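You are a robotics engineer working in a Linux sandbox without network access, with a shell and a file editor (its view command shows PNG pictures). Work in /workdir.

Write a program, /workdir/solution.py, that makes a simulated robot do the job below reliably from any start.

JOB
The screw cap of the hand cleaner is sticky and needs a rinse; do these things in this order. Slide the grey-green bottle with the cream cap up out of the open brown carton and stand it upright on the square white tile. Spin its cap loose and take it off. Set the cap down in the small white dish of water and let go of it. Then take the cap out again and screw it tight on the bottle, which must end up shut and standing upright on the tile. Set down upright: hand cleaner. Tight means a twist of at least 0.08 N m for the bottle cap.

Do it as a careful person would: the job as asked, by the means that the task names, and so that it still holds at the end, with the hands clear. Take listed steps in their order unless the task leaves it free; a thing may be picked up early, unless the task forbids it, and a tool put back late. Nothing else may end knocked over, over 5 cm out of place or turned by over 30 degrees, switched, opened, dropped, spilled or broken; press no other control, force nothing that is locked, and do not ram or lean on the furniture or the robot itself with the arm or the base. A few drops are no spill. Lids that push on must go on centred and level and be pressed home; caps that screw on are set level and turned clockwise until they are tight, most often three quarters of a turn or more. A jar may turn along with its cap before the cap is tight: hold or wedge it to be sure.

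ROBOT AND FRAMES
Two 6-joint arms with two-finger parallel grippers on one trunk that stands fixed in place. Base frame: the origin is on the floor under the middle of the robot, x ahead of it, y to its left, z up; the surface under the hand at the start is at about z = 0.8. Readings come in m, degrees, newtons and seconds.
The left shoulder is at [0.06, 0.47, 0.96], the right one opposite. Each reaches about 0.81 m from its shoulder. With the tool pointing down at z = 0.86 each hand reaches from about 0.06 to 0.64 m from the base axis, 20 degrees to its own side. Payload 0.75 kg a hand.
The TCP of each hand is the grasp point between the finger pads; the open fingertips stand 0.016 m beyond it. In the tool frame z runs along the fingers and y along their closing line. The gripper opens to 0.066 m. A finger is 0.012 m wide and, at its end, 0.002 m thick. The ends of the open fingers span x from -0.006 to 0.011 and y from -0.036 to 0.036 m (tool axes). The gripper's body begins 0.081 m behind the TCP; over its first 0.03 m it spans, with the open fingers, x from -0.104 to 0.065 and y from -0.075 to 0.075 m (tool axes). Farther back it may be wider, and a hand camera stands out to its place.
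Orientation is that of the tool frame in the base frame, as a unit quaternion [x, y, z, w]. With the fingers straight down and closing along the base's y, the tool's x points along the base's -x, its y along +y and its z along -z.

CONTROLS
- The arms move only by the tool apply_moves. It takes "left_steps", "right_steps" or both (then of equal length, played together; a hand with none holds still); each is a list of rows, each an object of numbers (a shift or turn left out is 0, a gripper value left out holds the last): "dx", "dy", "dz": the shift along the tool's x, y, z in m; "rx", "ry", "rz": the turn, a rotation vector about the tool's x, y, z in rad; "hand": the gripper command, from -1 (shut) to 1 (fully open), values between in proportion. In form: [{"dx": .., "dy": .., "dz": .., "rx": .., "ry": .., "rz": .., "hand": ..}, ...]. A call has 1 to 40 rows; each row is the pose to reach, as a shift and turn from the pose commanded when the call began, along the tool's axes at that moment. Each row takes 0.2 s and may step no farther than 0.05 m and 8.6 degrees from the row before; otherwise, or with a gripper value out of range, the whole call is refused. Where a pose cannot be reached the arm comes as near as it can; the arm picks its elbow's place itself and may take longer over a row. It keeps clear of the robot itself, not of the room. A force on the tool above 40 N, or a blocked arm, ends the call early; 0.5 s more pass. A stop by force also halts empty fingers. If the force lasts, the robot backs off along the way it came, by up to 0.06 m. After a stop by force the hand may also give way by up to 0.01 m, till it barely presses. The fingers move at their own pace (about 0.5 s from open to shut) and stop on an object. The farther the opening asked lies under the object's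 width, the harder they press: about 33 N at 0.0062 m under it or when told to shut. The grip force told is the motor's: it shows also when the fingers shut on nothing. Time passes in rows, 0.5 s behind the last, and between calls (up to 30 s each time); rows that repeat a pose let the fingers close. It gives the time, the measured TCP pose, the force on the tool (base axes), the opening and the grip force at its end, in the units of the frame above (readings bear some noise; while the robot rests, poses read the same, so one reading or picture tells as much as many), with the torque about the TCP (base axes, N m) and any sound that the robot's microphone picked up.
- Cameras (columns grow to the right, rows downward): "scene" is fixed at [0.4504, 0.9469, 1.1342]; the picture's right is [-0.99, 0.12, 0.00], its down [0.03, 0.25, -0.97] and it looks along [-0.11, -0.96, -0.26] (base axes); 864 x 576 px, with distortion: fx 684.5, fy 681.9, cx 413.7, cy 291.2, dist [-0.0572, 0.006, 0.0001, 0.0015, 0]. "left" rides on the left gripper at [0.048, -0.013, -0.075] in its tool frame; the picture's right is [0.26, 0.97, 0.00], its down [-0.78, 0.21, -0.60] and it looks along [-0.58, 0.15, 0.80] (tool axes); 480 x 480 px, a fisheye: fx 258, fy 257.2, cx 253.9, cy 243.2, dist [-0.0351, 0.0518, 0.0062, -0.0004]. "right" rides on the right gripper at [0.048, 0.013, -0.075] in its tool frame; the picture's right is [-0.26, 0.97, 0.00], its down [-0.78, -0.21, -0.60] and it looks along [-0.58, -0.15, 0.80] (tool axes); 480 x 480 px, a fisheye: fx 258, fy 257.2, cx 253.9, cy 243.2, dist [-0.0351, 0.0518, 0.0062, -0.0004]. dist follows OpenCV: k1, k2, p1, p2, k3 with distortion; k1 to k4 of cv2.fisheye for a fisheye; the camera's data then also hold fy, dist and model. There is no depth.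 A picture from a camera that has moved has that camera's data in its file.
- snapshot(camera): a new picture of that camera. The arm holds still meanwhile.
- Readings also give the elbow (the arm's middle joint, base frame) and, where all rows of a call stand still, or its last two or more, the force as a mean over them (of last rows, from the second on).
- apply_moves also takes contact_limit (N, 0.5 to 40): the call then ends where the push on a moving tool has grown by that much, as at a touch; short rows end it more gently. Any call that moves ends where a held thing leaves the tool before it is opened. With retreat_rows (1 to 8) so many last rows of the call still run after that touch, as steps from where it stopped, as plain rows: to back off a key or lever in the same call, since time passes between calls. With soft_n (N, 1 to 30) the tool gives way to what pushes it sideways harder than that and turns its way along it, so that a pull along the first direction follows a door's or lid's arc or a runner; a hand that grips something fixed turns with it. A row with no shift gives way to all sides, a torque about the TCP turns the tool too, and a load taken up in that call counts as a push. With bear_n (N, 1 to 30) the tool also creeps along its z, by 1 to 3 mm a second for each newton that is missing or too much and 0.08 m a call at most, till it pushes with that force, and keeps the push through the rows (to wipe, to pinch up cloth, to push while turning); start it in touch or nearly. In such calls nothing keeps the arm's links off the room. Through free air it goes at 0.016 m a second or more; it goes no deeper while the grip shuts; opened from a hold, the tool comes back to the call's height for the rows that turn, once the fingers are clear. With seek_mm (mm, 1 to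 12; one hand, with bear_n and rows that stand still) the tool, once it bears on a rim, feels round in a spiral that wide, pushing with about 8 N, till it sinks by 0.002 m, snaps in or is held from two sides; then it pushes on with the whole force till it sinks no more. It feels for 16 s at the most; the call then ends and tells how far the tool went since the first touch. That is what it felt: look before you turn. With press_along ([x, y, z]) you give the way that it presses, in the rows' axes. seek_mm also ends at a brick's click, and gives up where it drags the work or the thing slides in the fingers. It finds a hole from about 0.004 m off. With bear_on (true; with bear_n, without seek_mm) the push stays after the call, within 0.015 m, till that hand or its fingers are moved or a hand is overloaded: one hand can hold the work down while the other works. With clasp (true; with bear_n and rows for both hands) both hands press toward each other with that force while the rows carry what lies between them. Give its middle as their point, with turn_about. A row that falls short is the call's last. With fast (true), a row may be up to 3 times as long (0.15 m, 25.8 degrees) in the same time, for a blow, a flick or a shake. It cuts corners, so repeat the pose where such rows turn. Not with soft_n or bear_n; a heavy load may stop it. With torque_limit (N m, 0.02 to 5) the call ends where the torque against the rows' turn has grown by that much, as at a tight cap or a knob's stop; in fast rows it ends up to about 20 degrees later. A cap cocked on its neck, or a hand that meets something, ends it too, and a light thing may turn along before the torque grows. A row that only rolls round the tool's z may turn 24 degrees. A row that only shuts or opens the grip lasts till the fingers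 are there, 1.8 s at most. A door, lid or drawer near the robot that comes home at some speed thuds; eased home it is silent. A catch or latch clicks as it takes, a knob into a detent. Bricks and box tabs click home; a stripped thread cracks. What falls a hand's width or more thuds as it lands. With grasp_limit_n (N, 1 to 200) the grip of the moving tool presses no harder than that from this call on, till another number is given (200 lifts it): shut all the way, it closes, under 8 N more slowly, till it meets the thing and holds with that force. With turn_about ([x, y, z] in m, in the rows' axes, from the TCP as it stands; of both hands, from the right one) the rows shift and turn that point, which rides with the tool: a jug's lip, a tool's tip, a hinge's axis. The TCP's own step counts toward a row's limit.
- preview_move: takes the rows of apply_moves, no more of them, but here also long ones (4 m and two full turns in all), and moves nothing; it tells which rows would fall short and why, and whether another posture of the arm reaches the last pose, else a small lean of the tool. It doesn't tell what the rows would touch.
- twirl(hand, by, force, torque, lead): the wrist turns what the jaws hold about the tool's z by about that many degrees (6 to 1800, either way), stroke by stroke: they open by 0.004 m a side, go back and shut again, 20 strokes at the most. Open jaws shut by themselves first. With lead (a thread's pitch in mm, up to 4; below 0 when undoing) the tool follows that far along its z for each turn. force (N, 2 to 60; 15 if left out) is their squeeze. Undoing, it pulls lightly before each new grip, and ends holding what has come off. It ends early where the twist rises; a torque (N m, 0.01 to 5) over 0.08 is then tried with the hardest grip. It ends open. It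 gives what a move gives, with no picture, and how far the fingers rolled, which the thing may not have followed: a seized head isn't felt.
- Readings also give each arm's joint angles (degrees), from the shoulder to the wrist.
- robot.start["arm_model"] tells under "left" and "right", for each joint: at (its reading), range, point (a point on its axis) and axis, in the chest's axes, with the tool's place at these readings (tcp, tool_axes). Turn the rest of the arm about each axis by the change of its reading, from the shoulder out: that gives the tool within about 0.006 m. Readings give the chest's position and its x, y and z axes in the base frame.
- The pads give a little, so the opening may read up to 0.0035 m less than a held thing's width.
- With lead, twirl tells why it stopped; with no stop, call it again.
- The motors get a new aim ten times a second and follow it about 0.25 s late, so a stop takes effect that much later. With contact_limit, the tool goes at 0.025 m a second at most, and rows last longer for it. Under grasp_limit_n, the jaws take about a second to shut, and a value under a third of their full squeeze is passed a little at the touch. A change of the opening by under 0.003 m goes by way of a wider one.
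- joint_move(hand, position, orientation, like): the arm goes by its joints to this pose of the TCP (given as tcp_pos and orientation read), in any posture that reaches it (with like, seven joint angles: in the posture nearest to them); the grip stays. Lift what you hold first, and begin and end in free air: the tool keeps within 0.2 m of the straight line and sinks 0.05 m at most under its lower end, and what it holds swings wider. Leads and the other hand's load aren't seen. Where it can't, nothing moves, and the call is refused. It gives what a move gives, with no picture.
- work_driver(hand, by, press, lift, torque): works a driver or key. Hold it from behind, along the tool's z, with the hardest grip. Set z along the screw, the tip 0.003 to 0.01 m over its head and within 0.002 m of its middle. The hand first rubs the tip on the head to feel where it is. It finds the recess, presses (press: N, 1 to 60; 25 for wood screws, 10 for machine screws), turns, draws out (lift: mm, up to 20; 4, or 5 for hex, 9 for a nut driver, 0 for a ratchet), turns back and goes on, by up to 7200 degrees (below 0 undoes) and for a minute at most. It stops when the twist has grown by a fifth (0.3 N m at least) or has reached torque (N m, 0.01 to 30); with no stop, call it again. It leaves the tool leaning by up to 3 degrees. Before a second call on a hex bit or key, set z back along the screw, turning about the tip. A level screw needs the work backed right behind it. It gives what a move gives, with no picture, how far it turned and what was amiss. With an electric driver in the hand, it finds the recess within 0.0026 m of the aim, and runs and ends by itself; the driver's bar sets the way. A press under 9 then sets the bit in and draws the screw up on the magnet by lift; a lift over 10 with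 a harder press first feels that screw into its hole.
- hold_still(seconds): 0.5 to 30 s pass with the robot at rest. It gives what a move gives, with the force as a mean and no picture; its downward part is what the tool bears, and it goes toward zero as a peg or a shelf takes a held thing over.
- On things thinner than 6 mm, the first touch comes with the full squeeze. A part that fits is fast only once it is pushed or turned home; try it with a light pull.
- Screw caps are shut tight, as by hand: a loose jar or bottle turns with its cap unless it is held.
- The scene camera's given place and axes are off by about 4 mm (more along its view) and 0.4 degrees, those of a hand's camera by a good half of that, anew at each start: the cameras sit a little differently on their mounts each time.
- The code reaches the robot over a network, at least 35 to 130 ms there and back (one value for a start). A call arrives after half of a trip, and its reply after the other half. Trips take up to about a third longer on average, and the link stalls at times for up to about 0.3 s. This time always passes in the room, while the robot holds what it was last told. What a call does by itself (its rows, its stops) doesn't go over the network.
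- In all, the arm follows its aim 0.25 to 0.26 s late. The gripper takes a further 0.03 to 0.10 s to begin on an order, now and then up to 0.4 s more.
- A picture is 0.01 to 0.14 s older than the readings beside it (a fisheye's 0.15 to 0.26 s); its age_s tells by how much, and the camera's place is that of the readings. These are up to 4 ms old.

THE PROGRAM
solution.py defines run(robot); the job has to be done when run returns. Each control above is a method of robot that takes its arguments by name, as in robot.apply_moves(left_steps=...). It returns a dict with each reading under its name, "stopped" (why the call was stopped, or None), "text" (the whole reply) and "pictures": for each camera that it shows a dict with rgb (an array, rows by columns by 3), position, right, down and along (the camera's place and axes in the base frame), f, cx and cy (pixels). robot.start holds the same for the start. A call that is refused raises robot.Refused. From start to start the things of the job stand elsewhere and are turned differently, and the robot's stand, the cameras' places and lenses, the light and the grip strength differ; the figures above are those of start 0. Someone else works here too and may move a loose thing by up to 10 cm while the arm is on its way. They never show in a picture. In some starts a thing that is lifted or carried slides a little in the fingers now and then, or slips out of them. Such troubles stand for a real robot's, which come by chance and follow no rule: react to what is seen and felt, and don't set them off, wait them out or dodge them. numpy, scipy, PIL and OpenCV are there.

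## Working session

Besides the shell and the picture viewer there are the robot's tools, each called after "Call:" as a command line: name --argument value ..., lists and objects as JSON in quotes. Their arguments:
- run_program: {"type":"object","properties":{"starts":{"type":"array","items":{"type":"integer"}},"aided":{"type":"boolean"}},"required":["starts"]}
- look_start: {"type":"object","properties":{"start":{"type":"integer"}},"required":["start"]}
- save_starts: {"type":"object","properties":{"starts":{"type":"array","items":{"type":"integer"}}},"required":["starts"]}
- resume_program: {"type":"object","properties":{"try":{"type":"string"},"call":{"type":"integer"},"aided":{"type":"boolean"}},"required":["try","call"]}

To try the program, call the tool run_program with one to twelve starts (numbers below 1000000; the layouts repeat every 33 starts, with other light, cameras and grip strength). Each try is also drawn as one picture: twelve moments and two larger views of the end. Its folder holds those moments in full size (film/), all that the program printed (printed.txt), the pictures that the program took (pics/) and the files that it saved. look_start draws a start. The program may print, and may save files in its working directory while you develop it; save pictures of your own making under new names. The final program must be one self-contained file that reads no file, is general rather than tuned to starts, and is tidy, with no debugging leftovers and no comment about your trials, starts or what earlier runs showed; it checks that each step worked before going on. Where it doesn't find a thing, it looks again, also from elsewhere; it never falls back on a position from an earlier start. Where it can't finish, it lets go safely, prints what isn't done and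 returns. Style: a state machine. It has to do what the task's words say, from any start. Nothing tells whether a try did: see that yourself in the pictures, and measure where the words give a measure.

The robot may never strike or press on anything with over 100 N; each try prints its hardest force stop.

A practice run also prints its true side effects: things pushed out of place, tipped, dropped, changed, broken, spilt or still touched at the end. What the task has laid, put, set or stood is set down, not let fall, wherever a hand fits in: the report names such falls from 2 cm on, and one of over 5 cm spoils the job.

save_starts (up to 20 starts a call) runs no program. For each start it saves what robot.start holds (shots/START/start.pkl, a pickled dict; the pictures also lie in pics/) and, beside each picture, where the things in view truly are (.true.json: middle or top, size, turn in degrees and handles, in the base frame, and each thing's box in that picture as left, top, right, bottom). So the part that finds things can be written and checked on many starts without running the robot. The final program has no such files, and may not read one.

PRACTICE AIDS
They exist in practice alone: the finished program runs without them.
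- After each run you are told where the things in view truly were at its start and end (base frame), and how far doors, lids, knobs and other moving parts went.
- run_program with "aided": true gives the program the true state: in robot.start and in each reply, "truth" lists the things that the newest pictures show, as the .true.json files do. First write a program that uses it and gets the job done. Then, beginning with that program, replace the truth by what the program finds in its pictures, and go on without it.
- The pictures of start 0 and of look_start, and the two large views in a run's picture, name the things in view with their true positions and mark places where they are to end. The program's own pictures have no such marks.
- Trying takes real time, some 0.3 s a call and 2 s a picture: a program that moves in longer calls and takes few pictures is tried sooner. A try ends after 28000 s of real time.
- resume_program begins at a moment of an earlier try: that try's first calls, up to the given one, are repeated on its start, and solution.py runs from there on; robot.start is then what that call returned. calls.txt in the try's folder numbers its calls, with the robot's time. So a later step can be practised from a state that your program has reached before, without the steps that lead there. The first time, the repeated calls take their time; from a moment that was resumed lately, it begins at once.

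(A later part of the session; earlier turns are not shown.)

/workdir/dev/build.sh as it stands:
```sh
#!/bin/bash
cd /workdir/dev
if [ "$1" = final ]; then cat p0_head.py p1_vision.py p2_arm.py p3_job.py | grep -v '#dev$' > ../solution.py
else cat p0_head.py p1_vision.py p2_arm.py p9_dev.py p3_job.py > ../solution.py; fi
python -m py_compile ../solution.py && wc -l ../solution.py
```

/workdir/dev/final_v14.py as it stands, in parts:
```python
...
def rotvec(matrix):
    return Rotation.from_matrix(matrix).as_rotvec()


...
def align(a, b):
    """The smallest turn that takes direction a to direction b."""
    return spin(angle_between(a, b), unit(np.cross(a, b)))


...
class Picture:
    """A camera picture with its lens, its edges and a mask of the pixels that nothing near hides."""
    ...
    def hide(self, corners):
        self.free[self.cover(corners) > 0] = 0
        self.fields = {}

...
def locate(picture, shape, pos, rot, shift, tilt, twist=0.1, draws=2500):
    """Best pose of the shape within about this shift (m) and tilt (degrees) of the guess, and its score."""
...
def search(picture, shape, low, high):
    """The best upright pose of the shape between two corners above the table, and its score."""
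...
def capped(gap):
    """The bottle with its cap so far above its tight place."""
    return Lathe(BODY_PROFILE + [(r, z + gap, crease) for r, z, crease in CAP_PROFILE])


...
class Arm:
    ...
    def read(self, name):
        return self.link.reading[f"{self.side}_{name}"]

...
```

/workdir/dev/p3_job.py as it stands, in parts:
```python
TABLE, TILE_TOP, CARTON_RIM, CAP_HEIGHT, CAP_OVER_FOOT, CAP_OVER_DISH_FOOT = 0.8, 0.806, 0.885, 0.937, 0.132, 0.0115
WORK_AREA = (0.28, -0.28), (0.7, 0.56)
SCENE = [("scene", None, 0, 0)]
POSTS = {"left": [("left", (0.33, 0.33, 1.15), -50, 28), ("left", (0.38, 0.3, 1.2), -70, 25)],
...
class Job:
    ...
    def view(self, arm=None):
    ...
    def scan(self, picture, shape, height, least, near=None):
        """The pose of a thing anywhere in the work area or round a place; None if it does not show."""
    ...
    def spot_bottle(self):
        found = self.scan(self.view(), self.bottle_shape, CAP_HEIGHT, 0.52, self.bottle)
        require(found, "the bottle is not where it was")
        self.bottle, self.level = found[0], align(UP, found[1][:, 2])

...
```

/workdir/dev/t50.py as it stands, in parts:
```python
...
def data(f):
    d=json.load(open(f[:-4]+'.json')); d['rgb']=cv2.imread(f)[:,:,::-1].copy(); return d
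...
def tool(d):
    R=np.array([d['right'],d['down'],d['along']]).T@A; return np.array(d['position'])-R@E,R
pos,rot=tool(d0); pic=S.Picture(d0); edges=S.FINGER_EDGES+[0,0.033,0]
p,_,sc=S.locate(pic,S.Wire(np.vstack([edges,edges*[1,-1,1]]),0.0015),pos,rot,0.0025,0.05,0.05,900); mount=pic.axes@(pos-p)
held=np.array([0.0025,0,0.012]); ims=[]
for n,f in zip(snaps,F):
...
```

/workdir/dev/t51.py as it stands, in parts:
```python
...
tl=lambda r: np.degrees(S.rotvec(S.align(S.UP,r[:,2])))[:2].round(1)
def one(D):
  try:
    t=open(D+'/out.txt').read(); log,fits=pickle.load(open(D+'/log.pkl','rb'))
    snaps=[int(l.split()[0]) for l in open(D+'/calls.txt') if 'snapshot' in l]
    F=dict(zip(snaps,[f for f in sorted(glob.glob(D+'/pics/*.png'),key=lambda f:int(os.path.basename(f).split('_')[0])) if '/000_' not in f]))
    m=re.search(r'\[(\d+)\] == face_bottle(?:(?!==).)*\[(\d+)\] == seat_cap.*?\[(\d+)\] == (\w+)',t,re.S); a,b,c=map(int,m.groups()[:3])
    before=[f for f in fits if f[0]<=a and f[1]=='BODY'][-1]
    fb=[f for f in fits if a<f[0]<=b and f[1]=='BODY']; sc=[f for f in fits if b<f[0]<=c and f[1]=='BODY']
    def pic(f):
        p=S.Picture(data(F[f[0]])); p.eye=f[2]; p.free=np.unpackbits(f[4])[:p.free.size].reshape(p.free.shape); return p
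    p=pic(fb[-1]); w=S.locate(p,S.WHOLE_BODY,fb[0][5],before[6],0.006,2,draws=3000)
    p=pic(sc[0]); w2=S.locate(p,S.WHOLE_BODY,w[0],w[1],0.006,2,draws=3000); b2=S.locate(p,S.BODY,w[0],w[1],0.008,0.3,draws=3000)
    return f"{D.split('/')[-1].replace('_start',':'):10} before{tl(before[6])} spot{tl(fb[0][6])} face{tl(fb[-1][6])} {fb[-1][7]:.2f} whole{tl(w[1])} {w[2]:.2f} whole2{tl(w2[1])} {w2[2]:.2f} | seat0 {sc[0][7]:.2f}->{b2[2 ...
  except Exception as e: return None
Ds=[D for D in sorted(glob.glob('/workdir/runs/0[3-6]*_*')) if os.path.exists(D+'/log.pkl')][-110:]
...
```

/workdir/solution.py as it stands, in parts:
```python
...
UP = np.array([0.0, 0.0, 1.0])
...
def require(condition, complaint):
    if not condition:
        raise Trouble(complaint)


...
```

```bash
cd /workdir/dev; sed -n '/    def stroke/,/    def carry_bottle/p' final_v14.py; grep -n "self.level\b.*=\|self.level =" p3_job.py | grep -v "@ self.level\|self.level @" ; sed -n '/    def spot_bottle/,/    def see_parts/p;/    def face_bottle/,/    def unscrew/p;/    def seat_cap/,/    def spin_down/p' p3_job.py
python - <<'EOF'
import re
s=open('t50.py').read()
head=s[:s.index('held=np.array')]
open('t52.py','w').write(head+'''
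FF=dict(zip(snaps,F)); tl=lambda r: np.degrees(S.rotvec(S.align(S.UP,r[:,2])))[:2].round(1)
def P(n,w=0.0115,cap=False):
    d=data(FF[n]); pos,rot=tool(d); pic=S.Picture(d,mount)
    for s in (1,-1): pic.hide((S.FINGER+[0,w,0])*[1,s,1]@rot.T+pos)
    c=pos+rot@np.array([0.0025,0,0.012])
    if cap:
        c,cr,cs=S.locate(pic,S.CAP,c,np.eye(3),0.003,0.3,draws=600); pic.hide(S.CAP_HULL+c)
    return pic,c
level=np.eye(3)
for n in (140,145,145):
    pic,c=P(n,0.026); b,r,sc=S.locate(pic,S.capped(0.003),c,level,0.005,2.5,draws=3000); level=S.align(S.UP,r[:,2]); print(n,(b*1000).round(1),tl(r),round(sc,2))
pic,c=P(183,cap=True); b,r,sc=S.search(pic,S.BODY,(b[0]-0.12,b[1]-0.12,0.937),b[:2]+0.12); print('spot',(b*1000).round(1),tl(r),round(sc,2))
pic,c=P(186,cap=True)
for L in (r,level):
    b2,r2,sc=S.locate(pic,S.BODY,b,L,0.006,2,draws=3000); print('face',(b2*1000).round(1),tl(r2),round(sc,2))
level=S.align(S.UP,r2[:,2]); b=b2
for n,sh in ((191,0.008),(193,0.005),(197,0.003),(199,0.003),(201,0.003),(205,0.005)):
    pic,c=P(n,cap=True); b,r,sc=S.locate(pic,S.BODY,b,level,sh,0.3,draws=3000 if sh>=0.005 else 600); print(n,(b*1000).round(1),tl(r),round(sc,2),((c-b)@level*1000).round(1))
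''')
EOF
python t52.py 062_start84020
```

```text
    def stroke(self, sweep):
        """Grips the cap, presses the bottle down and twists, steering against its walk; gives the twist felt.

        Short strokes press hard: each one harder than the last, unless the fingers slid down the cap.
        """
        arm, hard = self.arm, abs(sweep) == SHORT
        push = self.push if hard else LIGHT + (sweep < 0)
        arm.anchor()
        centre, frame = self.cap, arm.rot
        start = centre - frame @ (self.in_hand(centre) * [1, 0, 1])
        walked = (self.bottle + sweep / 2 * self.skew[:3] - self.station) * [1, 1, 0]
        steer = -unit(walked) * min(0.3 * np.linalg.norm(walked), 0.002)

        def at(share):
            skew = share * sweep * self.skew
            swing = turn(skew[3:]) @ spin(share * sweep, self.up)
            return centre + skew[:3] + share * steer + swing @ (start - centre), swing @ frame

        arm.play([(*at(0), share, SHUT) for share in (0, 0, 0, 0, 0.25, 0.5, 0.75, 1, 1, 1)], push)
        require(self.holding(), "the fingers missed the cap")
        arm.play([(*at(min(k / 9, 1)), 1, SHUT) for k in range(1, 13)], push)
        twist, slid = np.sign(sweep) * arm.rot[:, 2] @ arm.read("ft_torque"), (at(1)[0] - arm.pos) @ self.up
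        if hard:
            self.push = np.clip(push + np.interp(slid, [0.001, 0.006], [1.5, -1.5]), 10, 18)
        arm.play([(*at(1), share, SHUT) for share in (0.66, 0.33, 0)] + [(*at(1), 0, AJAR)] * 3, push)
        return twist

    def inset(self):
        """The place on the tile, from its middle, that brings a far bottle nearer to the twisting arm."""
        left = self.arms["left"]
        wish = left.inward(self.tile) * max(left.distance(self.tile) - 0.51, 0) * (not self.rinsed)
        return self.tile_rot @ np.clip(wish @ self.tile_rot, -0.025, 0.025) * [1, 1, 0]

    def off_spot(self, picture, centre, rot, rise=0.0):
        """Where the bottle's foot is from the tile's middle, given how high over the tile it is."""
        level = align(UP, self.tile_rot[:, 2])
        eye, foot = ((point - self.tile) @ level for point in (picture.eye, centre - CAP_OVER_FOOT * rot[:, 2]))
        return (eye + (foot - eye) * (eye[2] - rise) / (eye[2] - foot[2])) * [1, 1, 0]

    def miss(self, rise):
        """How far the hovering bottle is from its place on the tile, as the idle hand or the scene camera sees it."""
        side, place, _, _ = POSTS["right" if self.arm.side == "left" else "left"][0]
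        bearing = np.degrees(np.arctan2(*(self.carried - place)[1::-1]))
        for picture in self.views([(side, place, bearing + 8 * self.arm.sign, 38)] + SCENE):
            centre, rot, score = locate(picture, WHOLE_BODY, self.carried, np.eye(3), 0.02, 3, draws=5000)
            picture.hide(BOTTLE_HULL @ rot.T + centre)
            tile = score > 0.55 and self.scan(picture, TILE, TILE_TOP, 0.6, self.tile)
            if tile:
                self.tile, self.tile_rot = tile
                return self.inset() - self.off_spot(picture, centre, rot, rise)
        return np.zeros(3)

    def count_setback(self, complaint):
        """Notes a step that has to be done over."""
        require(self.setbacks < PATIENCE, complaint)
        self.setbacks += 1

    # States

    def prepare(self):
        for side, arm in self.arms.items():
            if not arm.calibrate(self.link.robot.start["pictures"][side]):
                self.visit(*POSTS[side][0]).calibrate(self.link.snapshot(side))
        return self.survey

    def survey(self):
        """With both hands drawn back, sees where the bottle stands and picks the step that is due."""
        near, far = (POSTS[side] for side in (("left", "right") if self.freed and not self.load else ("right", "left")))
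        self.withdraw()
        viewpoints = [near[0], far[0], near[1], far[1], near[0], far[0], *SCENE]
        for picture, least in zip(self.views(viewpoints), [0.7] * 3 + [0.6] * 4):
            bottle = self.scan(picture, WHOLE_BODY if self.freed else BOTTLE, CAP_HEIGHT, 0.58)
            if bottle:
                picture.hide(BOTTLE_HULL @ bottle[1].T + bottle[0])
                tile = self.scan(picture, TILE, TILE_TOP, least)
                if tile:
                    break
        else:
            raise Trouble("cannot find the bottle and the tile")
        self.withdraw()
        (self.tile, self.tile_rot), self.bottle, self.level = tile, np.r_[bottle[0][:2], CAP_HEIGHT], np.eye(3)
        foot = self.off_spot(picture, *bottle)
        self.stood &= np.abs(foot @ self.tile_rot)[:2].max() < ON_TILE and np.linalg.norm(foot - self.inset()) < ON_TILE
        if not self.stood and self.cap_state == "tight":
            self.errand = self.inset() - foot
            ends = self.bottle, self.bottle + self.errand
            self.arm = min(self.arms.values(), key=lambda arm: max(map(arm.distance, ends)))
            if self.freed:
                self.count_setback("the bottle does not come to stand on the tile")
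            return self.pick_bottle
        self.arm = self.arms["left"]
        return None if self.rinsed and self.cap_state == "tight" else self.face_bottle

    def pick_bottle(self):
        arm, self.spot = self.arm, self.bottle + self.errand
        approach = [(0.15, 0.03, 0, 0), (0.06, 0.005, 0.008, 2), (0.015, 0, 0.005, 1)] + [(0, 0, 0.004, 1)] * 4
        for back, rise, shift, tilt in approach:
            frame = self.beside(self.bottle, np.r_[self.spot[:2], self.bottle[2]])
            goal = self.bottle - frame @ (SIDE_GRASP + [0, 0, back]) + rise * UP
            arm.travel(goal, frame, grip=OPEN)
            arm.settle(goal, frame, tries=1 if back else 3)
            if not shift:
                self.spot_bottle()
                continue
            self.bottle, rot = self.track(self.view(), BOTTLE, self.bottle, self.level, shift, tilt, 0.52)
            self.level = align(UP, rot[:, 2])
            if not back and np.linalg.norm((self.in_hand(self.bottle) - SIDE_GRASP) * [1, 0.5, 0.7]) < 0.002:
                break
        self.take(BOTTLE, self.bottle, self.up)
        return self.lift_bottle

    def lift_bottle(self):
        arm, (start, frame) = self.arm, self.rest
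        self.lift, self.stood = LOW_LIFT if self.freed else LIFT, False
        inward = arm.inward(start) * np.clip(arm.stretch(start + self.lift * self.up, frame) - LOADED_REACH, 0, 0.014)
        for share in (0.33, 1):
            arm.move(start + share * (self.lift * self.up + inward), frame, step=0.012)
            self.check_load()
        centre, rot = self.track(self.view(), BOTTLE, self.carried, self.level, 0.004, 2, 0.5)
        self.held, self.held_axis = self.in_hand(centre), rot[:, 2] @ arm.rot
        require((centre - self.bottle) @ self.up > self.lift - 0.015, "the bottle did not come up")
        return self.stand_bottle

    def stand_bottle(self):
        """The first carry is guided from outside; a later one shifts the bottle by what the survey saw."""
        arm, guided = self.arm, not self.freed
        spot = np.r_[(self.spot if guided else self.bottle + self.errand)[:2], self.bottle[2] + 0.002]
        upright = align(arm.rot @ self.held_axis, self.up) @ arm.rot
        frame = spin(arm.azimuth(spot) + arm.sign * 25 - heading_of(upright)) @ upright
        arm.move(spot - frame @ self.held + self.lift * UP, frame)
        self.check_load()
        self.rest, self.freed = (spot - frame @ self.held, frame), True
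        for _ in range(3 * guided):
            arm.move(spot - frame @ self.held + HOVER * UP, frame)
            self.check_load()
            miss = self.miss(self.carried[2] - spot[2])
            spot[:2] = (self.carried + miss)[:2]
            if np.linalg.norm(miss) < 0.012:
                break
        self.set_down(spot, frame)
        self.stood = True
        self.back_off()
        return self.survey

    def find_fallen(self):
        """Each hand in reach looks at the bottle from near by; the one that sees and grips it best is to right it."""
        self.withdraw()
        pictures = self.views(SCENE + POSTS["left"] + POSTS["right"])
        sightings = (search_fallen(picture, *WORK_AREA) for picture in pictures)
        found = next((fit for fit in sightings if fit[2] > 0.62), None)
        require(found, "cannot find the bottle")
        middle, offers = found[0] - 0.067 * found[1][:, 2], []
        for self.arm in [arm for arm in self.arms.values() if arm.distance(middle) < 0.72]:
            self.withdraw()
            self.arm.travel(self.porch_of(middle) + 0.03 * UP, tool_axes(self.arm.azimuth(middle), 25))
            picture = self.view()
            if self.scan(picture, BOTTLE, CAP_HEIGHT, 0.68, middle):
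                return self.survey
            centre, rot, score = search_fallen(picture, middle[:2] - 0.1, middle[:2] + 0.1)
            carton = picture.ground(pixels_of(picture.carton() & picture.free), CARTON_RIM * UP, UP)
            choice = score > 0.6 and self.choose_swing(centre, rot[:, 2], carton)
            if choice:
                offers.append((score - choice[0], self.arm, (centre, rot, choice[1])))
        self.withdraw()
        require(offers, "the bottle lies where no hand can take it")
        _, self.arm, self.fallen = max(offers, key=lambda offer: offer[0])
        return self.right_bottle

    def right_bottle(self):
        """Takes a bottle that leans or lies by its cap and swings it upright over its foot."""
        arm, (centre, rot, grip) = self.arm, self.fallen
        frame = self.swing(centre, rot[:, 2], *grip)[0][1]
        arm.travel(np.r_[(centre - 0.1 * frame[:, 2])[:2], 1.0], frame, grip=AJAR)
        for back, shift, tilt in [(0.09, 0.012, 6), (0.04, 0.006, 4), (0.015, 0.004, 2)] + [(0, 0.003, 2)] * 3:
            frame = self.swing(centre, rot[:, 2], *grip)[0][1]
            arm.settle(centre - frame @ (SIDE_GRASP + [0, 0, back]), frame, tries=2, step=0.012)
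            centre, rot = self.track(self.view(), WHOLE_BOTTLE, centre, rot, shift, tilt, 0.4)
            if not back and np.linalg.norm((self.in_hand(centre) - SIDE_GRASP) * [1, 0.5, 0.7]) < 0.002:
                break
        self.take(BOTTLE, centre, rot[:, 2])
        self.stood = self.freed = False
        for place, frame in self.swing(centre, rot[:, 2], *grip)[1:]:
            arm.move(place - frame @ self.held, frame)
            self.check_load()
        self.set_down(place - 0.008 * UP, frame)
        self.back_off()
        return self.survey

    def face_bottle(self):
        """Comes over the bottle with the left hand and sees whether the cap is on it."""
        arm = self.arm
        for rise, shift, tilt in [(0.08, 0, 0), (0.04, 0.006, 2)] + [(0.015, 0.004, 1)] * (self.cap_state == "tight"):
            frame = self.over(self.bottle + rise * self.up)
            goal = self.bottle + rise * self.up - frame @ TOP_GRASP
            arm.travel(goal, frame)
            arm.settle(goal, frame, tries=1)
            if not shift:
                self.spot_bottle()
                continue
            picture = self.view()
            self.bottle, rot = self.track(picture, self.bottle_shape, self.bottle, self.level, shift, tilt, 0.5)
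            self.level = align(UP, rot[:, 2])
        if self.load:
            return self.seat_cap if self.rinsed else self.find_dish
        top, shoulder = (picture.warmth(self.bottle + spots @ self.level.T) for spots in (CAP_SPOTS, SHOULDER_SPOTS))
        if self.cap_state != "tight":
            self.cap_state = "loose" if top - shoulder > 0.05 else "off"
        self.cap = self.bottle + 0.002 * (self.cap_state == "loose") * self.up
        return self.find_cap if self.cap_state == "off" else self.spin_down if self.rinsed else self.unscrew

    def unscrew(self):
        """Short hard strokes break the cap loose, long light ones spin it up the thread."""
        gap, free = 0, 0
        self.gauge_skew(LONG)
        for count in range(24):
            hard = gap < 0.0008 and count % 4 < 2
            sweep = SHORT if hard else LONG
            gap = self.centre_on_cap(0.004, -sweep / 2)
            if self.cap_state == "tight":
                self.cap_state, self.tight_gap = "loose", np.clip(gap, -0.0003, 0.0003)
            gap -= self.tight_gap
            self.stroke(sweep)
            free += gap > 0.0023 and not hard
            if free == 2:
                return self.lift_cap
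        raise Trouble("the cap does not come loose")

    def lift_cap(self):
        """Lifts until the readings show that the hand has risen, then sees that the bottle has stayed behind."""
        arm = self.arm
        self.centre_on_cap(0.016, 0, 0.005)
        self.take(BOTTLE, self.cap, self.up)
        start, frame = self.rest
        for rise in (0.013, 0.016, 0.02):
            arm.move(start + rise * self.up, frame, step=0.005)
            if (arm.pos - start) @ self.up > 0.008:
                break
        require(self.holding(), "the cap slipped out of the fingers")
        self.cap = self.carried
        require(self.see_parts(0.006)[2] > 0.007, "the cap did not come off")
        self.load, self.cap_state, self.held = CAP, "off", self.in_hand(self.cap)
        frame = self.over(self.bottle + 0.05 * UP)
        arm.move(self.bottle + 0.05 * UP - frame @ self.held, frame)
        return self.seat_cap if self.rinsed else self.find_dish

    def find_dish(self):
        self.dish = self.spot_low(DISH, TABLE, 0.65, "dish")
        self.choose_low_frame(self.dish)
        self.arm.travel(self.porch, self.low_frame)
        return self.dip_cap

    def dip_cap(self):
        arm, frame, up = self.arm, self.low_frame, self.low_level[:, 2]
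        tipped = frame @ self.held_axis - up
        landing = (CAP_OVER_DISH_FOOT + 0.011 * np.linalg.norm(tipped)) * up + 0.012 * tipped
        for rise, shy, shift, least in ((0.075, 0.015, 0.012, 0.55), (0.035, 0, 0.005, 0.45), (0.01, 0, 0.004, 0.35)):
            goal = self.dish + landing + rise * up + shy * arm.inward(self.dish) - frame @ self.held
            arm.move(goal, frame, step=0.012)
            arm.settle(goal, frame, tol=0.0015, tries=2)
            self.check_load()
            self.dish, _ = self.track(self.view(), DISH, self.dish, self.low_level, shift, 0.7, least)
        self.rest = self.dish + landing - 0.001 * up - frame @ self.held, frame
        arm.move(*self.rest, step=0.004)
        self.check_load()
        self.cap = self.carried - 0.012 * tipped - ((self.carried - self.dish) @ up - CAP_OVER_DISH_FOOT) * up
        self.let_go(NARROW)
        arm.move(arm.pos + 0.04 * up, frame, step=0.008)
        self.cap, _ = self.track(self.view(), CAP_TOP, self.cap, self.low_level, SIDEWAYS, 0.3)
        self.rinsed = True
        return self.fetch_cap

    def find_cap(self):
        """Comes over a cap that got away."""
        arm = self.arm
        self.cap = self.spot_low(CAP_TOP, TABLE + 0.01, 0.82, "cap")
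        self.held, self.held_axis = DISH_GRASP, -UP
        require(self.choose_low_frame(self.cap) > 0.002, "the hand has no room to pick up the cap")
        arm.travel(self.porch, self.low_frame, grip=NARROW)
        for rise, shy, shift in ((0.09, 0.03, 0.012), (0.05, 0.008, 0.006)):
            goal = self.cap + rise * UP + shy * arm.inward(self.cap) - self.low_frame @ DISH_GRASP
            arm.settle(goal, self.low_frame, tol=0.002, tries=2, step=0.012)
            self.cap, _ = self.track(self.view(), CAP_TOP, self.cap, self.low_level, shift, 0.3, 0.5)
        return self.fetch_cap

    def fetch_cap(self):
        """The fingers pass the cap's top opened wider than the dish's floor would let them."""
        arm, frame, up = self.arm, self.low_frame, self.low_level[:, 2]
        clearance = 0.008 * np.radians(angle_between(-frame[:, 2], up))

        def hover(rise, grip, tries):
            arm.settle(self.cap + rise * up - frame @ DISH_GRASP, frame, tries=tries, grip=grip)
            self.cap, _ = self.track(self.view(), CAP_TOP, self.cap, self.low_level, SIDEWAYS, 0.3)
            return self.in_hand(self.cap + rise * up) - DISH_GRASP

        for _ in range(5):
            if abs(hover(0.022, WIDER, 3)[1]) < 0.002 and hover(0.006, WIDER, 1)[2] < 0.003:
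                break
        for _ in range(3):
            if np.linalg.norm(hover(clearance, NARROW, 2) * [1, 0.6, 0.7]) < 0.002:
                break
        require(self.in_hand(self.cap)[2] < DISH_GRASP[2] + 0.007, "the fingers do not get round the cap")
        self.take(CAP, self.cap, unit(up - (up @ arm.rot[:, 1]) * arm.rot[:, 1]))
        arm.move(arm.pos + 0.075 * up, frame, step=0.008)
        self.check_load()
        arm.move(self.porch, frame, step=0.012)
        self.porch = None
        self.check_load()
        return self.face_bottle if self.rinsed else self.find_dish

    def seat_cap(self):
        """Centres the cap just over the neck and lowers it; each new try allows for how it drifted on the way down."""
        arm = self.arm
        frames = [self.level @ self.cap_upright(self.bottle, roll, tip)
                  for tip in (0, 2.5, 5) for roll in (0, 50, -50, 100, -100, 150, -150)]
        frame = min(frames, key=lambda frame: max(arm.stretch(self.bottle + 0.028 * UP, frame), REACH))
        high = align(frame[:, 2], self.over(self.bottle + 0.045 * UP)[:, 2]) @ frame
        arm.travel(self.bottle + 0.045 * UP - high @ self.held, high)
        drift = -0.0005 * arm.inward(self.bottle)[:2]

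        def look(shift=0.003):
            self.check_load()
            self.cap = self.carried
            gap = self.see_parts(shift)
            self.held = self.in_hand(self.cap)
            return gap

        def hover(rise, shift):
            arm.settle(self.bottle + self.level @ np.r_[-drift, rise] - frame @ self.held, frame, tol=0.0006, tries=3)
            return look(shift)

        hover(0.026, 0.008)
        for highest in (0.0046, 0.0046, 0.0046, 0.006, 0.007):
            hover(0.017, 0.005)
            for _ in range(6):
                above = hover(0.0105, 0.003)
                if np.linalg.norm(above[:2] + drift) < 0.0009:
                    break
            arm.trim(arm.pos + (0.0015 - above[2]) * self.up, arm.rot, step=0.003)
            below = look()
            sunk = below[2] < 0.0034
            if below[2] < highest and np.linalg.norm(below[:2]) < (0.0022 if sunk else 0.001):
                self.let_go(AJAR)
                self.cap_state, frame = "loose", self.over(self.bottle + 0.03 * UP)
                arm.move(arm.pos + 0.015 * self.up, arm.rot, step=0.008)
                arm.travel(self.cap + 0.02 * self.up - frame @ TOP_GRASP, frame)
                return self.spin_down
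            drift = np.clip(0.7 * (below - above)[:2], -0.002, 0.002)
        raise Trouble("the cap does not go onto the neck")

    def spin_down(self):
        """Long light strokes, until the cap is twice seen at the foot of the thread."""
        twists, home = [], 0
        self.gauge_skew(-LONG)
        for _ in range(11):
            gap = self.centre_on_cap(0.004, LONG / 2) - self.tight_gap
            if gap > 0.0045:
                self.count_setback("the cap sits askew on the neck")
                return self.lift_cap
            twists.append(self.stroke(-LONG))
            home += gap < 0.0007
            if home == 2:
                self.idle_twist = np.median(twists)
                return self.tighten
        self.count_setback("the cap does not screw down")
        return self.unscrew

    def tighten(self):
        """Short hard strokes, until the twist has risen well over the idle one or the cap has long ceased to sink."""
        gaps, firm, self.push = [], 0, HARD
        for _ in range(5):
            gaps.append(self.centre_on_cap(0.004, SHORT / 2) - self.tight_gap)
            firm += self.stroke(-SHORT) - self.idle_twist > 0.11
            if firm == 3:
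                break
        require(np.mean(gaps) < 0.0008, "the cap is not down on the bottle")
        self.cap_state = "tight"
        self.let_go(OPEN)
        self.back_off()
        return self.survey

    def recover(self):
        """Frees the hand, unless it has the cap, and starts over; a bottle that was missed may have fallen."""
        for arm in self.arms.values():
            arm.lag[:] = 0
        if self.load is BOTTLE and self.holding():
            self.put_back()
        if self.load is not CAP or not self.holding():
            self.free_hand()
        if self.failed in (self.dip_cap, self.fetch_cap):
            self.shunned.append(self.low_frame)
        self.back_off()
        missed = self.failed in (self.survey, self.pick_bottle, self.face_bottle)
        return self.find_fallen if missed and self.cap_state == "tight" else self.survey

    def give_up(self):
        if self.load and self.holding():
            self.put_back()
            self.porch = None
        self.free_hand()
        self.back_off()

    def setback(self, state, trouble):
        self.failed, self.setbacks = state, self.setbacks + 1
        print(f"Setback: {trouble}.")
        return self.recover if self.setbacks <= PATIENCE else self.give_up if self.setbacks <= PATIENCE + 2 else None

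    def report(self):
        steps = {"standing the bottle on the tile": self.stood, "rinsing the cap": self.rinsed,
                 "shutting the bottle": self.cap_state == "tight"}
        missing = [step for step, done in steps.items() if not done]
        if missing:
            print(f"Not done: {', '.join(missing)}.")
        else:
            print("The cap is rinsed and tight, and the bottle stands on the tile.")


def run(robot):
    job = Job(robot)
    state = job.prepare
    while state:
        try:
            state = state()
        except (Trouble, robot.Refused, ValueError) as trouble:
            state = job.setback(state, trouble)
    job.report()
34:        self.level = self.low_level = np.eye(3)
94:        self.bottle, self.level = found[0], align(UP, found[1][:, 2])
102:            self.level, self.cap = align(UP, rot[:, 2]), self.bottle + gap * rot[:, 2]
381:        (self.tile, self.tile_rot), self.bottle, self.level = tile, np.r_[bottle[0][:2], CAP_HEIGHT], np.eye(3)
407:            self.level = align(UP, rot[:, 2])
508:            self.level = align(UP, rot[:, 2])
    def spot_bottle(self):
        found = self.scan(self.view(), self.bottle_shape, CAP_HEIGHT, 0.52, self.bottle)
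        require(found, "the bottle is not where it was")
        self.bottle, self.level = found[0], align(UP, found[1][:, 2])

    def see_parts(self, shift=0.003, gap=None):
    def face_bottle(self):
        """Comes over the bottle with the left hand and sees whether the cap is on it."""
        arm = self.arm
        for rise, shift, tilt in [(0.08, 0, 0), (0.04, 0.006, 2)] + [(0.015, 0.004, 1)] * (self.cap_state == "tight"):
            frame = self.over(self.bottle + rise * self.up)
            goal = self.bottle + rise * self.up - frame @ TOP_GRASP
            arm.travel(goal, frame)
            arm.settle(goal, frame, tries=1)
            if not shift:
                self.spot_bottle()
                continue
            picture = self.view()
            self.bottle, rot = self.track(picture, self.bottle_shape, self.bottle, self.level, shift, tilt, 0.5)
            self.level = align(UP, rot[:, 2])
        if self.load:
            return self.seat_cap if self.rinsed else self.find_dish
        top, shoulder = (picture.warmth(self.bottle + spots @ self.level.T) for spots in (CAP_SPOTS, SHOULDER_SPOTS))
        say('  warmth', top, shoulder)  #dev
        if self.cap_state != "tight":
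            self.cap_state = "loose" if top - shoulder > 0.05 else "off"
        self.cap = self.bottle + 0.002 * (self.cap_state == "loose") * self.up
        return self.find_cap if self.cap_state == "off" else self.spin_down if self.rinsed else self.unscrew

    def unscrew(self):
    def seat_cap(self):
        """Centres the cap just over the neck and lowers it; each new try allows for how it drifted on the way down."""
        arm = self.arm
        frames = [self.level @ self.cap_upright(self.bottle, roll, tip)
                  for tip in (0, 2.5, 5) for roll in (0, 50, -50, 100, -100, 150, -150)]
        frame = min(frames, key=lambda frame: max(arm.stretch(self.bottle + 0.028 * UP, frame), REACH))
        high = align(frame[:, 2], self.over(self.bottle + 0.045 * UP)[:, 2]) @ frame
        arm.travel(self.bottle + 0.045 * UP - high @ self.held, high)
        say('  slant', angle_between(-frame[:, 2], UP), 'stretch', arm.stretch(self.bottle + 0.028 * UP, frame) * 1000)  #dev
        drift = -0.0005 * arm.inward(self.bottle)[:2]

        def look(shift=0.003):
            self.check_load()
            self.cap = self.carried
            gap = self.see_parts(shift)
            self.held = self.in_hand(self.cap)
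            return gap

        def hover(rise, shift):
            arm.settle(self.bottle + self.level @ np.r_[-drift, rise] - frame @ self.held, frame, tol=0.0006, tries=3)
            return look(shift)

        hover(0.026, 0.008)
        for highest in (0.0046, 0.0046, 0.0046, 0.006, 0.007):
            hover(0.017, 0.005)
            for _ in range(6):
                above = hover(0.0105, 0.003)
                if np.linalg.norm(above[:2] + drift) < 0.0009:
                    break
            arm.trim(arm.pos + (0.0015 - above[2]) * self.up, arm.rot, step=0.003)
            below = look()
            sunk = below[2] < 0.0034
            if below[2] < highest and np.linalg.norm(below[:2]) < (0.0022 if sunk else 0.001):
                self.let_go(AJAR)
                self.cap_state, frame = "loose", self.over(self.bottle + 0.03 * UP)
                arm.move(arm.pos + 0.015 * self.up, arm.rot, step=0.008)
                arm.travel(self.cap + 0.02 * self.up - frame @ TOP_GRASP, frame)
                return self.spin_down
            say('  seat missed')  #dev
            drift = np.clip(0.7 * (below - above)[:2], -0.002, 0.002)
        raise Trouble("the cap does not go onto the neck")

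    def spin_down(self):
140 [387.7  99.9 944.9] [-5.9  6.5] 0.77
145 [386.3 100.5 944.7] [-7.1  6.6] 0.81
145 [386.3 100.5 944.8] [-7.1  6.6] 0.81
spot [374.8  90.5 946.8] [-3.   3.1] 0.75
face [376.7  96.5 937.9] [-3.2  4.1] 0.72
face [378.7  98.2 936.8] [-5.8  7.4] 0.85
191 [380.1  99.7 936.7] [-5.8  7.4] 0.83 [-20.7  -2.2  33.5]
193 [382.2 101.2 937.2] [-5.8  7.4] 0.79 [-18.1   0.7  19.4]
197 [383.7 102.2 937.5] [-5.8  7.4] 0.65 [-17.4   2.3   8.6]
199 [383.8 102.  937.6] [-5.8  7.4] 0.66 [-16.2   3.2   8.8]
201 [385.8 102.6 937.8] [-5.8  7.4] 0.64 [-13.4   1.5   1.6]
205 [383.5 101.8 938. ] [-5.8  7.4] 0.79 [-13.2   3.5  13.7]
```

```bash
cd /workdir/dev; mkdir -p bak14; cp p?_*.py bak14/; python - <<'EOF'
s=open('p3_job.py').read()
def rep(a,b):
    global s
    assert s.count(a)==1,a
    s=s.replace(a,b)
rep("        self.level = self.low_level = np.eye(3)\n","        self.level = self.low_level = self.capped_level = np.eye(3)\n")
rep("""    def spot_bottle(self):
        found = self.scan(self.view(), self.bottle_shape, CAP_HEIGHT, 0.52, self.bottle)
        require(found, "the bottle is not where it was")
        self.bottle, self.level = found[0], align(UP, found[1][:, 2])
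""","""    def spot_bottle(self):
        \"\"\"From above, the body alone hardly shows its tilt; so the tilt last seen together with the cap is kept.\"\"\"
        found = self.scan(self.view(), self.bottle_shape, CAP_HEIGHT, 0.52, self.bottle)
        require(found, "the bottle is not where it was")
        place, axis = found[0], found[1][:, 2]
        self.level = align(UP, axis) if self.cap_state == "tight" else self.capped_level
        self.bottle = place + CAP_OVER_OUTLINE * (self.up - axis)
""")
rep("""            self.level, self.cap = align(UP, rot[:, 2]), self.bottle + gap * rot[:, 2]
""","""            self.level = self.capped_level = align(UP, rot[:, 2])
            self.cap = self.bottle + gap * rot[:, 2]
""")
rep("WORK_AREA = (0.28, -0.28), (0.7, 0.56)\n","CAP_OVER_OUTLINE = 0.04\nWORK_AREA = (0.28, -0.28), (0.7, 0.56)\n")
open('p3_job.py','w').write(s)
s=open('t51.py').read()
a=s.index("    p=pic(fb[-1]); w="); b=s.index("  except Exception")
s=s[:a]+"""    L=S.align(S.UP,before[6][:,2]); g=fb[0][5]+0.04*(L[:,2]-fb[0][6][:,2])
    p=pic(fb[-1]); w=S.locate(p,S.BODY,g,L,0.006,2,draws=3000)
    p=pic(sc[0]); b2=S.locate(p,S.BODY,w[0],S.align(S.UP,w[1][:,2]),0.008,0.3,draws=3000)
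    return f"{D.split('/')[-1].replace('_start',':'):10} before{tl(before[6])} face{tl(fb[-1][6])} {fb[-1][7]:.2f} new{tl(w[1])} {w[2]:.2f} | seat0 {sc[0][7]:.2f}->{b2[2]:.2f} d{((b2[0]-sc[0][5])*1000).round(1)}"
"""+s[b:]
open('t53.py','w').write(s)
s=open('t52.py').read()
s=s[:s.index("pic,c=P(183")]+'''
for start in ((0.39,0.10),(0.37,0.10),(0.368,0.107),(0.38,0.09)):
    pic,c=P(183,cap=True); b,r,sc=S.search(pic,S.BODY,(start[0]-0.12,start[1]-0.12,0.937),np.array(start)+0.12); print('spot',(b*1000).round(1),tl(r),round(sc,2),end=' ')
    pic,c=P(186,cap=True); b2,r2,sc=S.locate(pic,S.BODY,b+0.04*(level[:,2]-r[:,2]),level,0.006,2,draws=3000); print('face',(b2*1000).round(1),tl(r2),round(sc,2))
print([n for n in snaps if 20<n<80])
'''
open('t54.py','w').write(s)
EOF
./build.sh final; diff final_v14.py ../solution.py; python t54.py 062_start84020; OMP_NUM_THREADS=1 OPENBLAS_NUM_THREADS=1 timeout 150 python t53.py
```

```text
1280 ../solution.py
563a564
> CAP_OVER_OUTLINE = 0.04
595c596
<         self.level = self.low_level = np.eye(3)
---
>         self.level = self.low_level = self.capped_level = np.eye(3)
650a652
>         """From above, the body alone hardly shows its tilt; so the tilt last seen together with the cap is kept."""
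653c655,657
<         self.bottle, self.level = found[0], align(UP, found[1][:, 2])
---
>         place, axis = found[0], found[1][:, 2]
>         self.level = align(UP, axis) if self.cap_state == "tight" else self.capped_level
>         self.bottle = place + CAP_OVER_OUTLINE * (self.up - axis)
661c665,666
<             self.level, self.cap = align(UP, rot[:, 2]), self.bottle + gap * rot[:, 2]
---
>             self.level = self.capped_level = align(UP, rot[:, 2])
>             self.cap = self.bottle + gap * rot[:, 2]
140 [387.7  99.9 944.9] [-5.9  6.5] 0.77
145 [386.3 100.5 944.7] [-7.1  6.6] 0.81
145 [386.3 100.5 944.8] [-7.1  6.6] 0.81
spot [369.3  98.8 968.6] [ 0.2 -5.6] 0.77 face [378.4  98.5 938.8] [-6.2  7.2] 0.78
spot [376.5  91.4 946.9] [-4.5  5.3] 0.82 face [378.7  98.2 936.8] [-5.8  7.5] 0.85
spot [374.1  91.  947. ] [-3.9  1.9] 0.76 face [378.7  98.2 936.8] [-5.8  7.5] 0.85
spot [377.5  91.7 946.7] [-4.6  7.1] 0.82 face [378.7  98.2 936.8] [-5.8  7.5] 0.85
[22, 25, 26, 36, 37, 39, 43, 46, 49, 54, 59, 63, 73, 76, 79]
037:51004  before[-1.7  3.2] face[-1.3  3.9] 0.77 new[-1.6  3.6] 0.78 | seat0 0.79->0.79 d[-0.2  0.2  0.1]
037:51006  before[ 2.9 -0.6] face[ 2.8 -0.9] 0.80 new[ 2.8 -0.7] 0.80 | seat0 0.77->0.77 d[ 0.1 -0.  -0. ]
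038:0      before[ 1.7 -0. ] face[2.  0.2] 0.82 new[1.8 0.1] 0.82 | seat0 0.78->0.79 d[-0.   0.1  0.1]
038:10     before[-4.5  1.7] face[-3.8  1.7] 0.86 new[-4.1  1.7] 0.87 | seat0 0.86->0.86 d[ 0.   0.1 -0. ]
038:14     before[ 1.9 -0.2] face[ 1.2 -0.3] 0.70 new[ 2. -0.] 0.68 | seat0 0.70->0.71 d[-0.1 -0.2  0.7]
038:22     before[ 1.3 -0.3] face[ 1.6 -0.6] 0.88 new[ 1.6 -0.5] 0.88 | seat0 0.86->0.86 d[ 0.1  0.  -0. ]
038:30     before[-1.5  1.3] face[-2.1  1.4] 0.85 new[-1.5  1.4] 0.85 | seat0 0.85->0.85 d[-0.  -0.3  0. ]
038:4      before[ 2.4 -2.8] face[ 2.7 -2.7] 0.85 new[ 2.7 -2.9] 0.84 | seat0 0.82->0.82 d[-0.1 -0.1 -0.1]
038:51004  before[-1.9  4.1] face[-1.8  3.8] 0.79 new[-1.7  3.9] 0.79 | seat0 0.73->0.73 d[ 0. -0. -0.]
038:51006  before[ 2.8 -0.5] face[ 2.7 -0.9] 0.81 new[ 2.7 -0.7] 0.81 | seat0 0.79->0.80 d[0. 0. 0.]
039:0      before[1.6 0.4] face[1.3 0.3] 0.81 new[1.4 0.3] 0.81 | seat0 0.80->0.79 d[-0.  -0.2  0.1]
039:10     before[-4.3  2.2] face[-3.6  1.9] 0.87 new[-4.   1.8] 0.87 | seat0 0.87->0.87 d[ 0.   0.2 -0.1]
039:14     before[ 1.8 -0.1] face[1.9 0. ] 0.72 new[ 2.1 -0. ] 0.71 | seat0 0.72->0.73 d[-0.  -0.1  0. ]
039:30     before[-1.7  1.8] face[-1.8  1.4] 0.85 new[-1.5  1.6] 0.85 | seat0 0.83->0.83 d[ 0.1 -0.1 -0.1]
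039:5002   before[-1.9  3.4] face[-1.4  3.6] 0.82 new[-1.6  3.6] 0.83 | seat0 0.83->0.84 d[ 0.   0.1 -0.1]
039:51004  before[-1.7  3.9] face[-1.6  3.9] 0.79 new[-1.5  3.8] 0.79 | seat0 0.73->0.73 d[-0.1 -0.1  0.1]
040:10     before[-4.1  1.6] face[-3.5  1.6] 0.86 new[-3.8  1.7] 0.86 | seat0 0.86->0.86 d[ 0.1  0.1 -0. ]
040:13     before[-1.7  0.6] face[-1.5  0.8] 0.85 new[-1.5  0.8] 0.86 | seat0 0.84->0.84 d[-0. -0. -0.]
040:22     before[ 1.2 -0.9] face[ 1.5 -0.9] 0.87 new[ 1.5 -0.7] 0.89 | seat0 0.85->0.85 d[0.1 0.  0. ]
040:27     before[-4.2  2.8] face[-3.9  2.5] 0.85 new[-4.   2.7] 0.85 | seat0 0.83->0.83 d[0.1 0.1 0. ]
040:4      before[ 2.5 -3.1] face[ 2.9 -2.6] 0.84 new[ 2.7 -3. ] 0.84 | seat0 0.83->0.83 d[-0.1  0.   0. ]
040:51006  before[ 2.4 -0.8] face[ 2.8 -0.8] 0.82 new[ 2.6 -0.8] 0.81 | seat0 0.78->0.79 d[-0.   0.1  0. ]
042:62000  before[-1.4  0.1] face[-1.   0.5] 0.80 new[-1.3  0.4] 0.80 | seat0 0.81->0.80 d[-0.   0.2  0.1]
042:62006  before[ 0.9 -0.4] face[0.2 0.1] 0.81 new[ 0.7 -0.1] 0.82 | seat0 0.80->0.81 d[-0.1 -0.3 -0. ]
043:29     before[ 2.3 -2.8] face[ 2.  -2.2] 0.82 new[ 2.3 -2.5] 0.83 | seat0 0.80->0.81 d[-0.1 -0.2  0.1]
043:3      before[ 1.2 -2.9] face[ 1.4 -2.3] 0.84 new[ 1.3 -2.6] 0.83 | seat0 0.83->0.83 d[-0.1  0.   0. ]
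043:51004  before[-1.9  4. ] face[-1.5  4.2] 0.70 new[-1.7  3.9] 0.71 | seat0 0.73->0.74 d[-0.1  0.1  0.1]
043:51006  before[ 2.5 -0.9] face[ 2.6 -1.2] 0.81 new[ 2.7 -1. ] 0.80 | seat0 0.80->0.80 d[ 0.1 -0.  -0. ]
043:62000  before[-1.1 -0.2] face[-1.2  0.7] 0.79 new[-0.9  0.2] 0.78 | seat0 0.79->0.77 d[-0.2 -0.2  0.1]
043:62006  before[0.7 0.4] face[ 0.7 -0.3] 0.82 new[0.7 0.2] 0.81 | seat0 0.75->0.77 d[ 0.2  0.  -0.1]
050:62011  before[ 2.9 -2.5] face[ 3.2 -2.4] 0.84 new[ 3.1 -2.5] 0.84 | seat0 0.85->0.85 d[-0.  0.  0.]
050:62017  before[-4.5  1.8] face[-3.9  1.5] 0.85 new[-4.2  1.6] 0.85 | seat0 0.83->0.83 d[0.  0.2 0. ]
056:73010  before[1.7 0.9] face[2.1 0.2] 0.82 new[1.8 0.5] 0.82 | seat0 0.78->0.78 d[ 0.2  0.2 -0. ]
060:73012  before[ 0.8 -0.7] face[ 0.3 -0.1] 0.84 new[ 0.5 -0.5] 0.85 | seat0 0.83->0.83 d[-0.2 -0.2  0. ]
060:73018  before[ 0.7 -0.5] face[ 1.  -0.4] 0.86 new[ 1.  -0.6] 0.86 | seat0 0.86->0.86 d[-0.1  0.   0. ]
060:73029  before[1.1 1.3] face[1.1 1. ] 0.80 new[1.3 1.2] 0.81 | seat0 0.81->0.82 d[ 0.1 -0.1 -0. ]
060:73030  before[0.3 0.3] face[0.2 0.7] 0.83 new[0.2 0.6] 0.83 | seat0 0.83->0.83 d[-0.1 -0.   0. ]
060:73039  before[-4.6  1.5] face[-3.8  1.6] 0.88 new[-4.1  1.6] 0.88 | seat0 0.88->0.88 d[0.  0.2 0. ]
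060:73043  before[2.  0.3] face[1.4 0.3] 0.76 new[1.8 0.4] 0.74 | seat0 0.68->0.67 d[-0.  -0.1  0.1]
060:73048  before[-2.   3.6] face[-1.6  3.6] 0.85 new[-1.6  3.6] 0.85 | seat0 0.84->0.84 d[-0.  0.  0.]
060:73059  before[-2.1  1.4] face[-1.9  1.5] 0.87 new[-1.9  1.5] 0.87 | seat0 0.86->0.86 d[0. 0. 0.]
060:73072  before[-4.7  2. ] face[-3.8  1.8] 0.89 new[-4.2  1.8] 0.88 | seat0 0.86->0.86 d[ 0.   0.2 -0. ]
060:73076  before[1.3 0.5] face[1.7 0.2] 0.84 new[1.7 0.3] 0.84 | seat0 0.75->0.75 d[ 0.  0. -0.]
060:73092  before[-2.1  1.6] face[-1.5  2.1] 0.86 new[-2.2  1.8] 0.85 | seat0 0.85->0.86 d[-0.1  0.4  0.2]
060:73109  before[1.8 0.5] face[2. 0.] 0.76 new[2.  0.3] 0.76 | seat0 0.70->0.71 d[ 0.1  0.  -0. ]
```

```bash
cd /workdir/dev; cp ../solution.py final_v15.py; grep -c "#dev\|DEV\|say(" ../solution.py; awk 'length>120' ../solution.py | wc -l
```

```text
0
0
```

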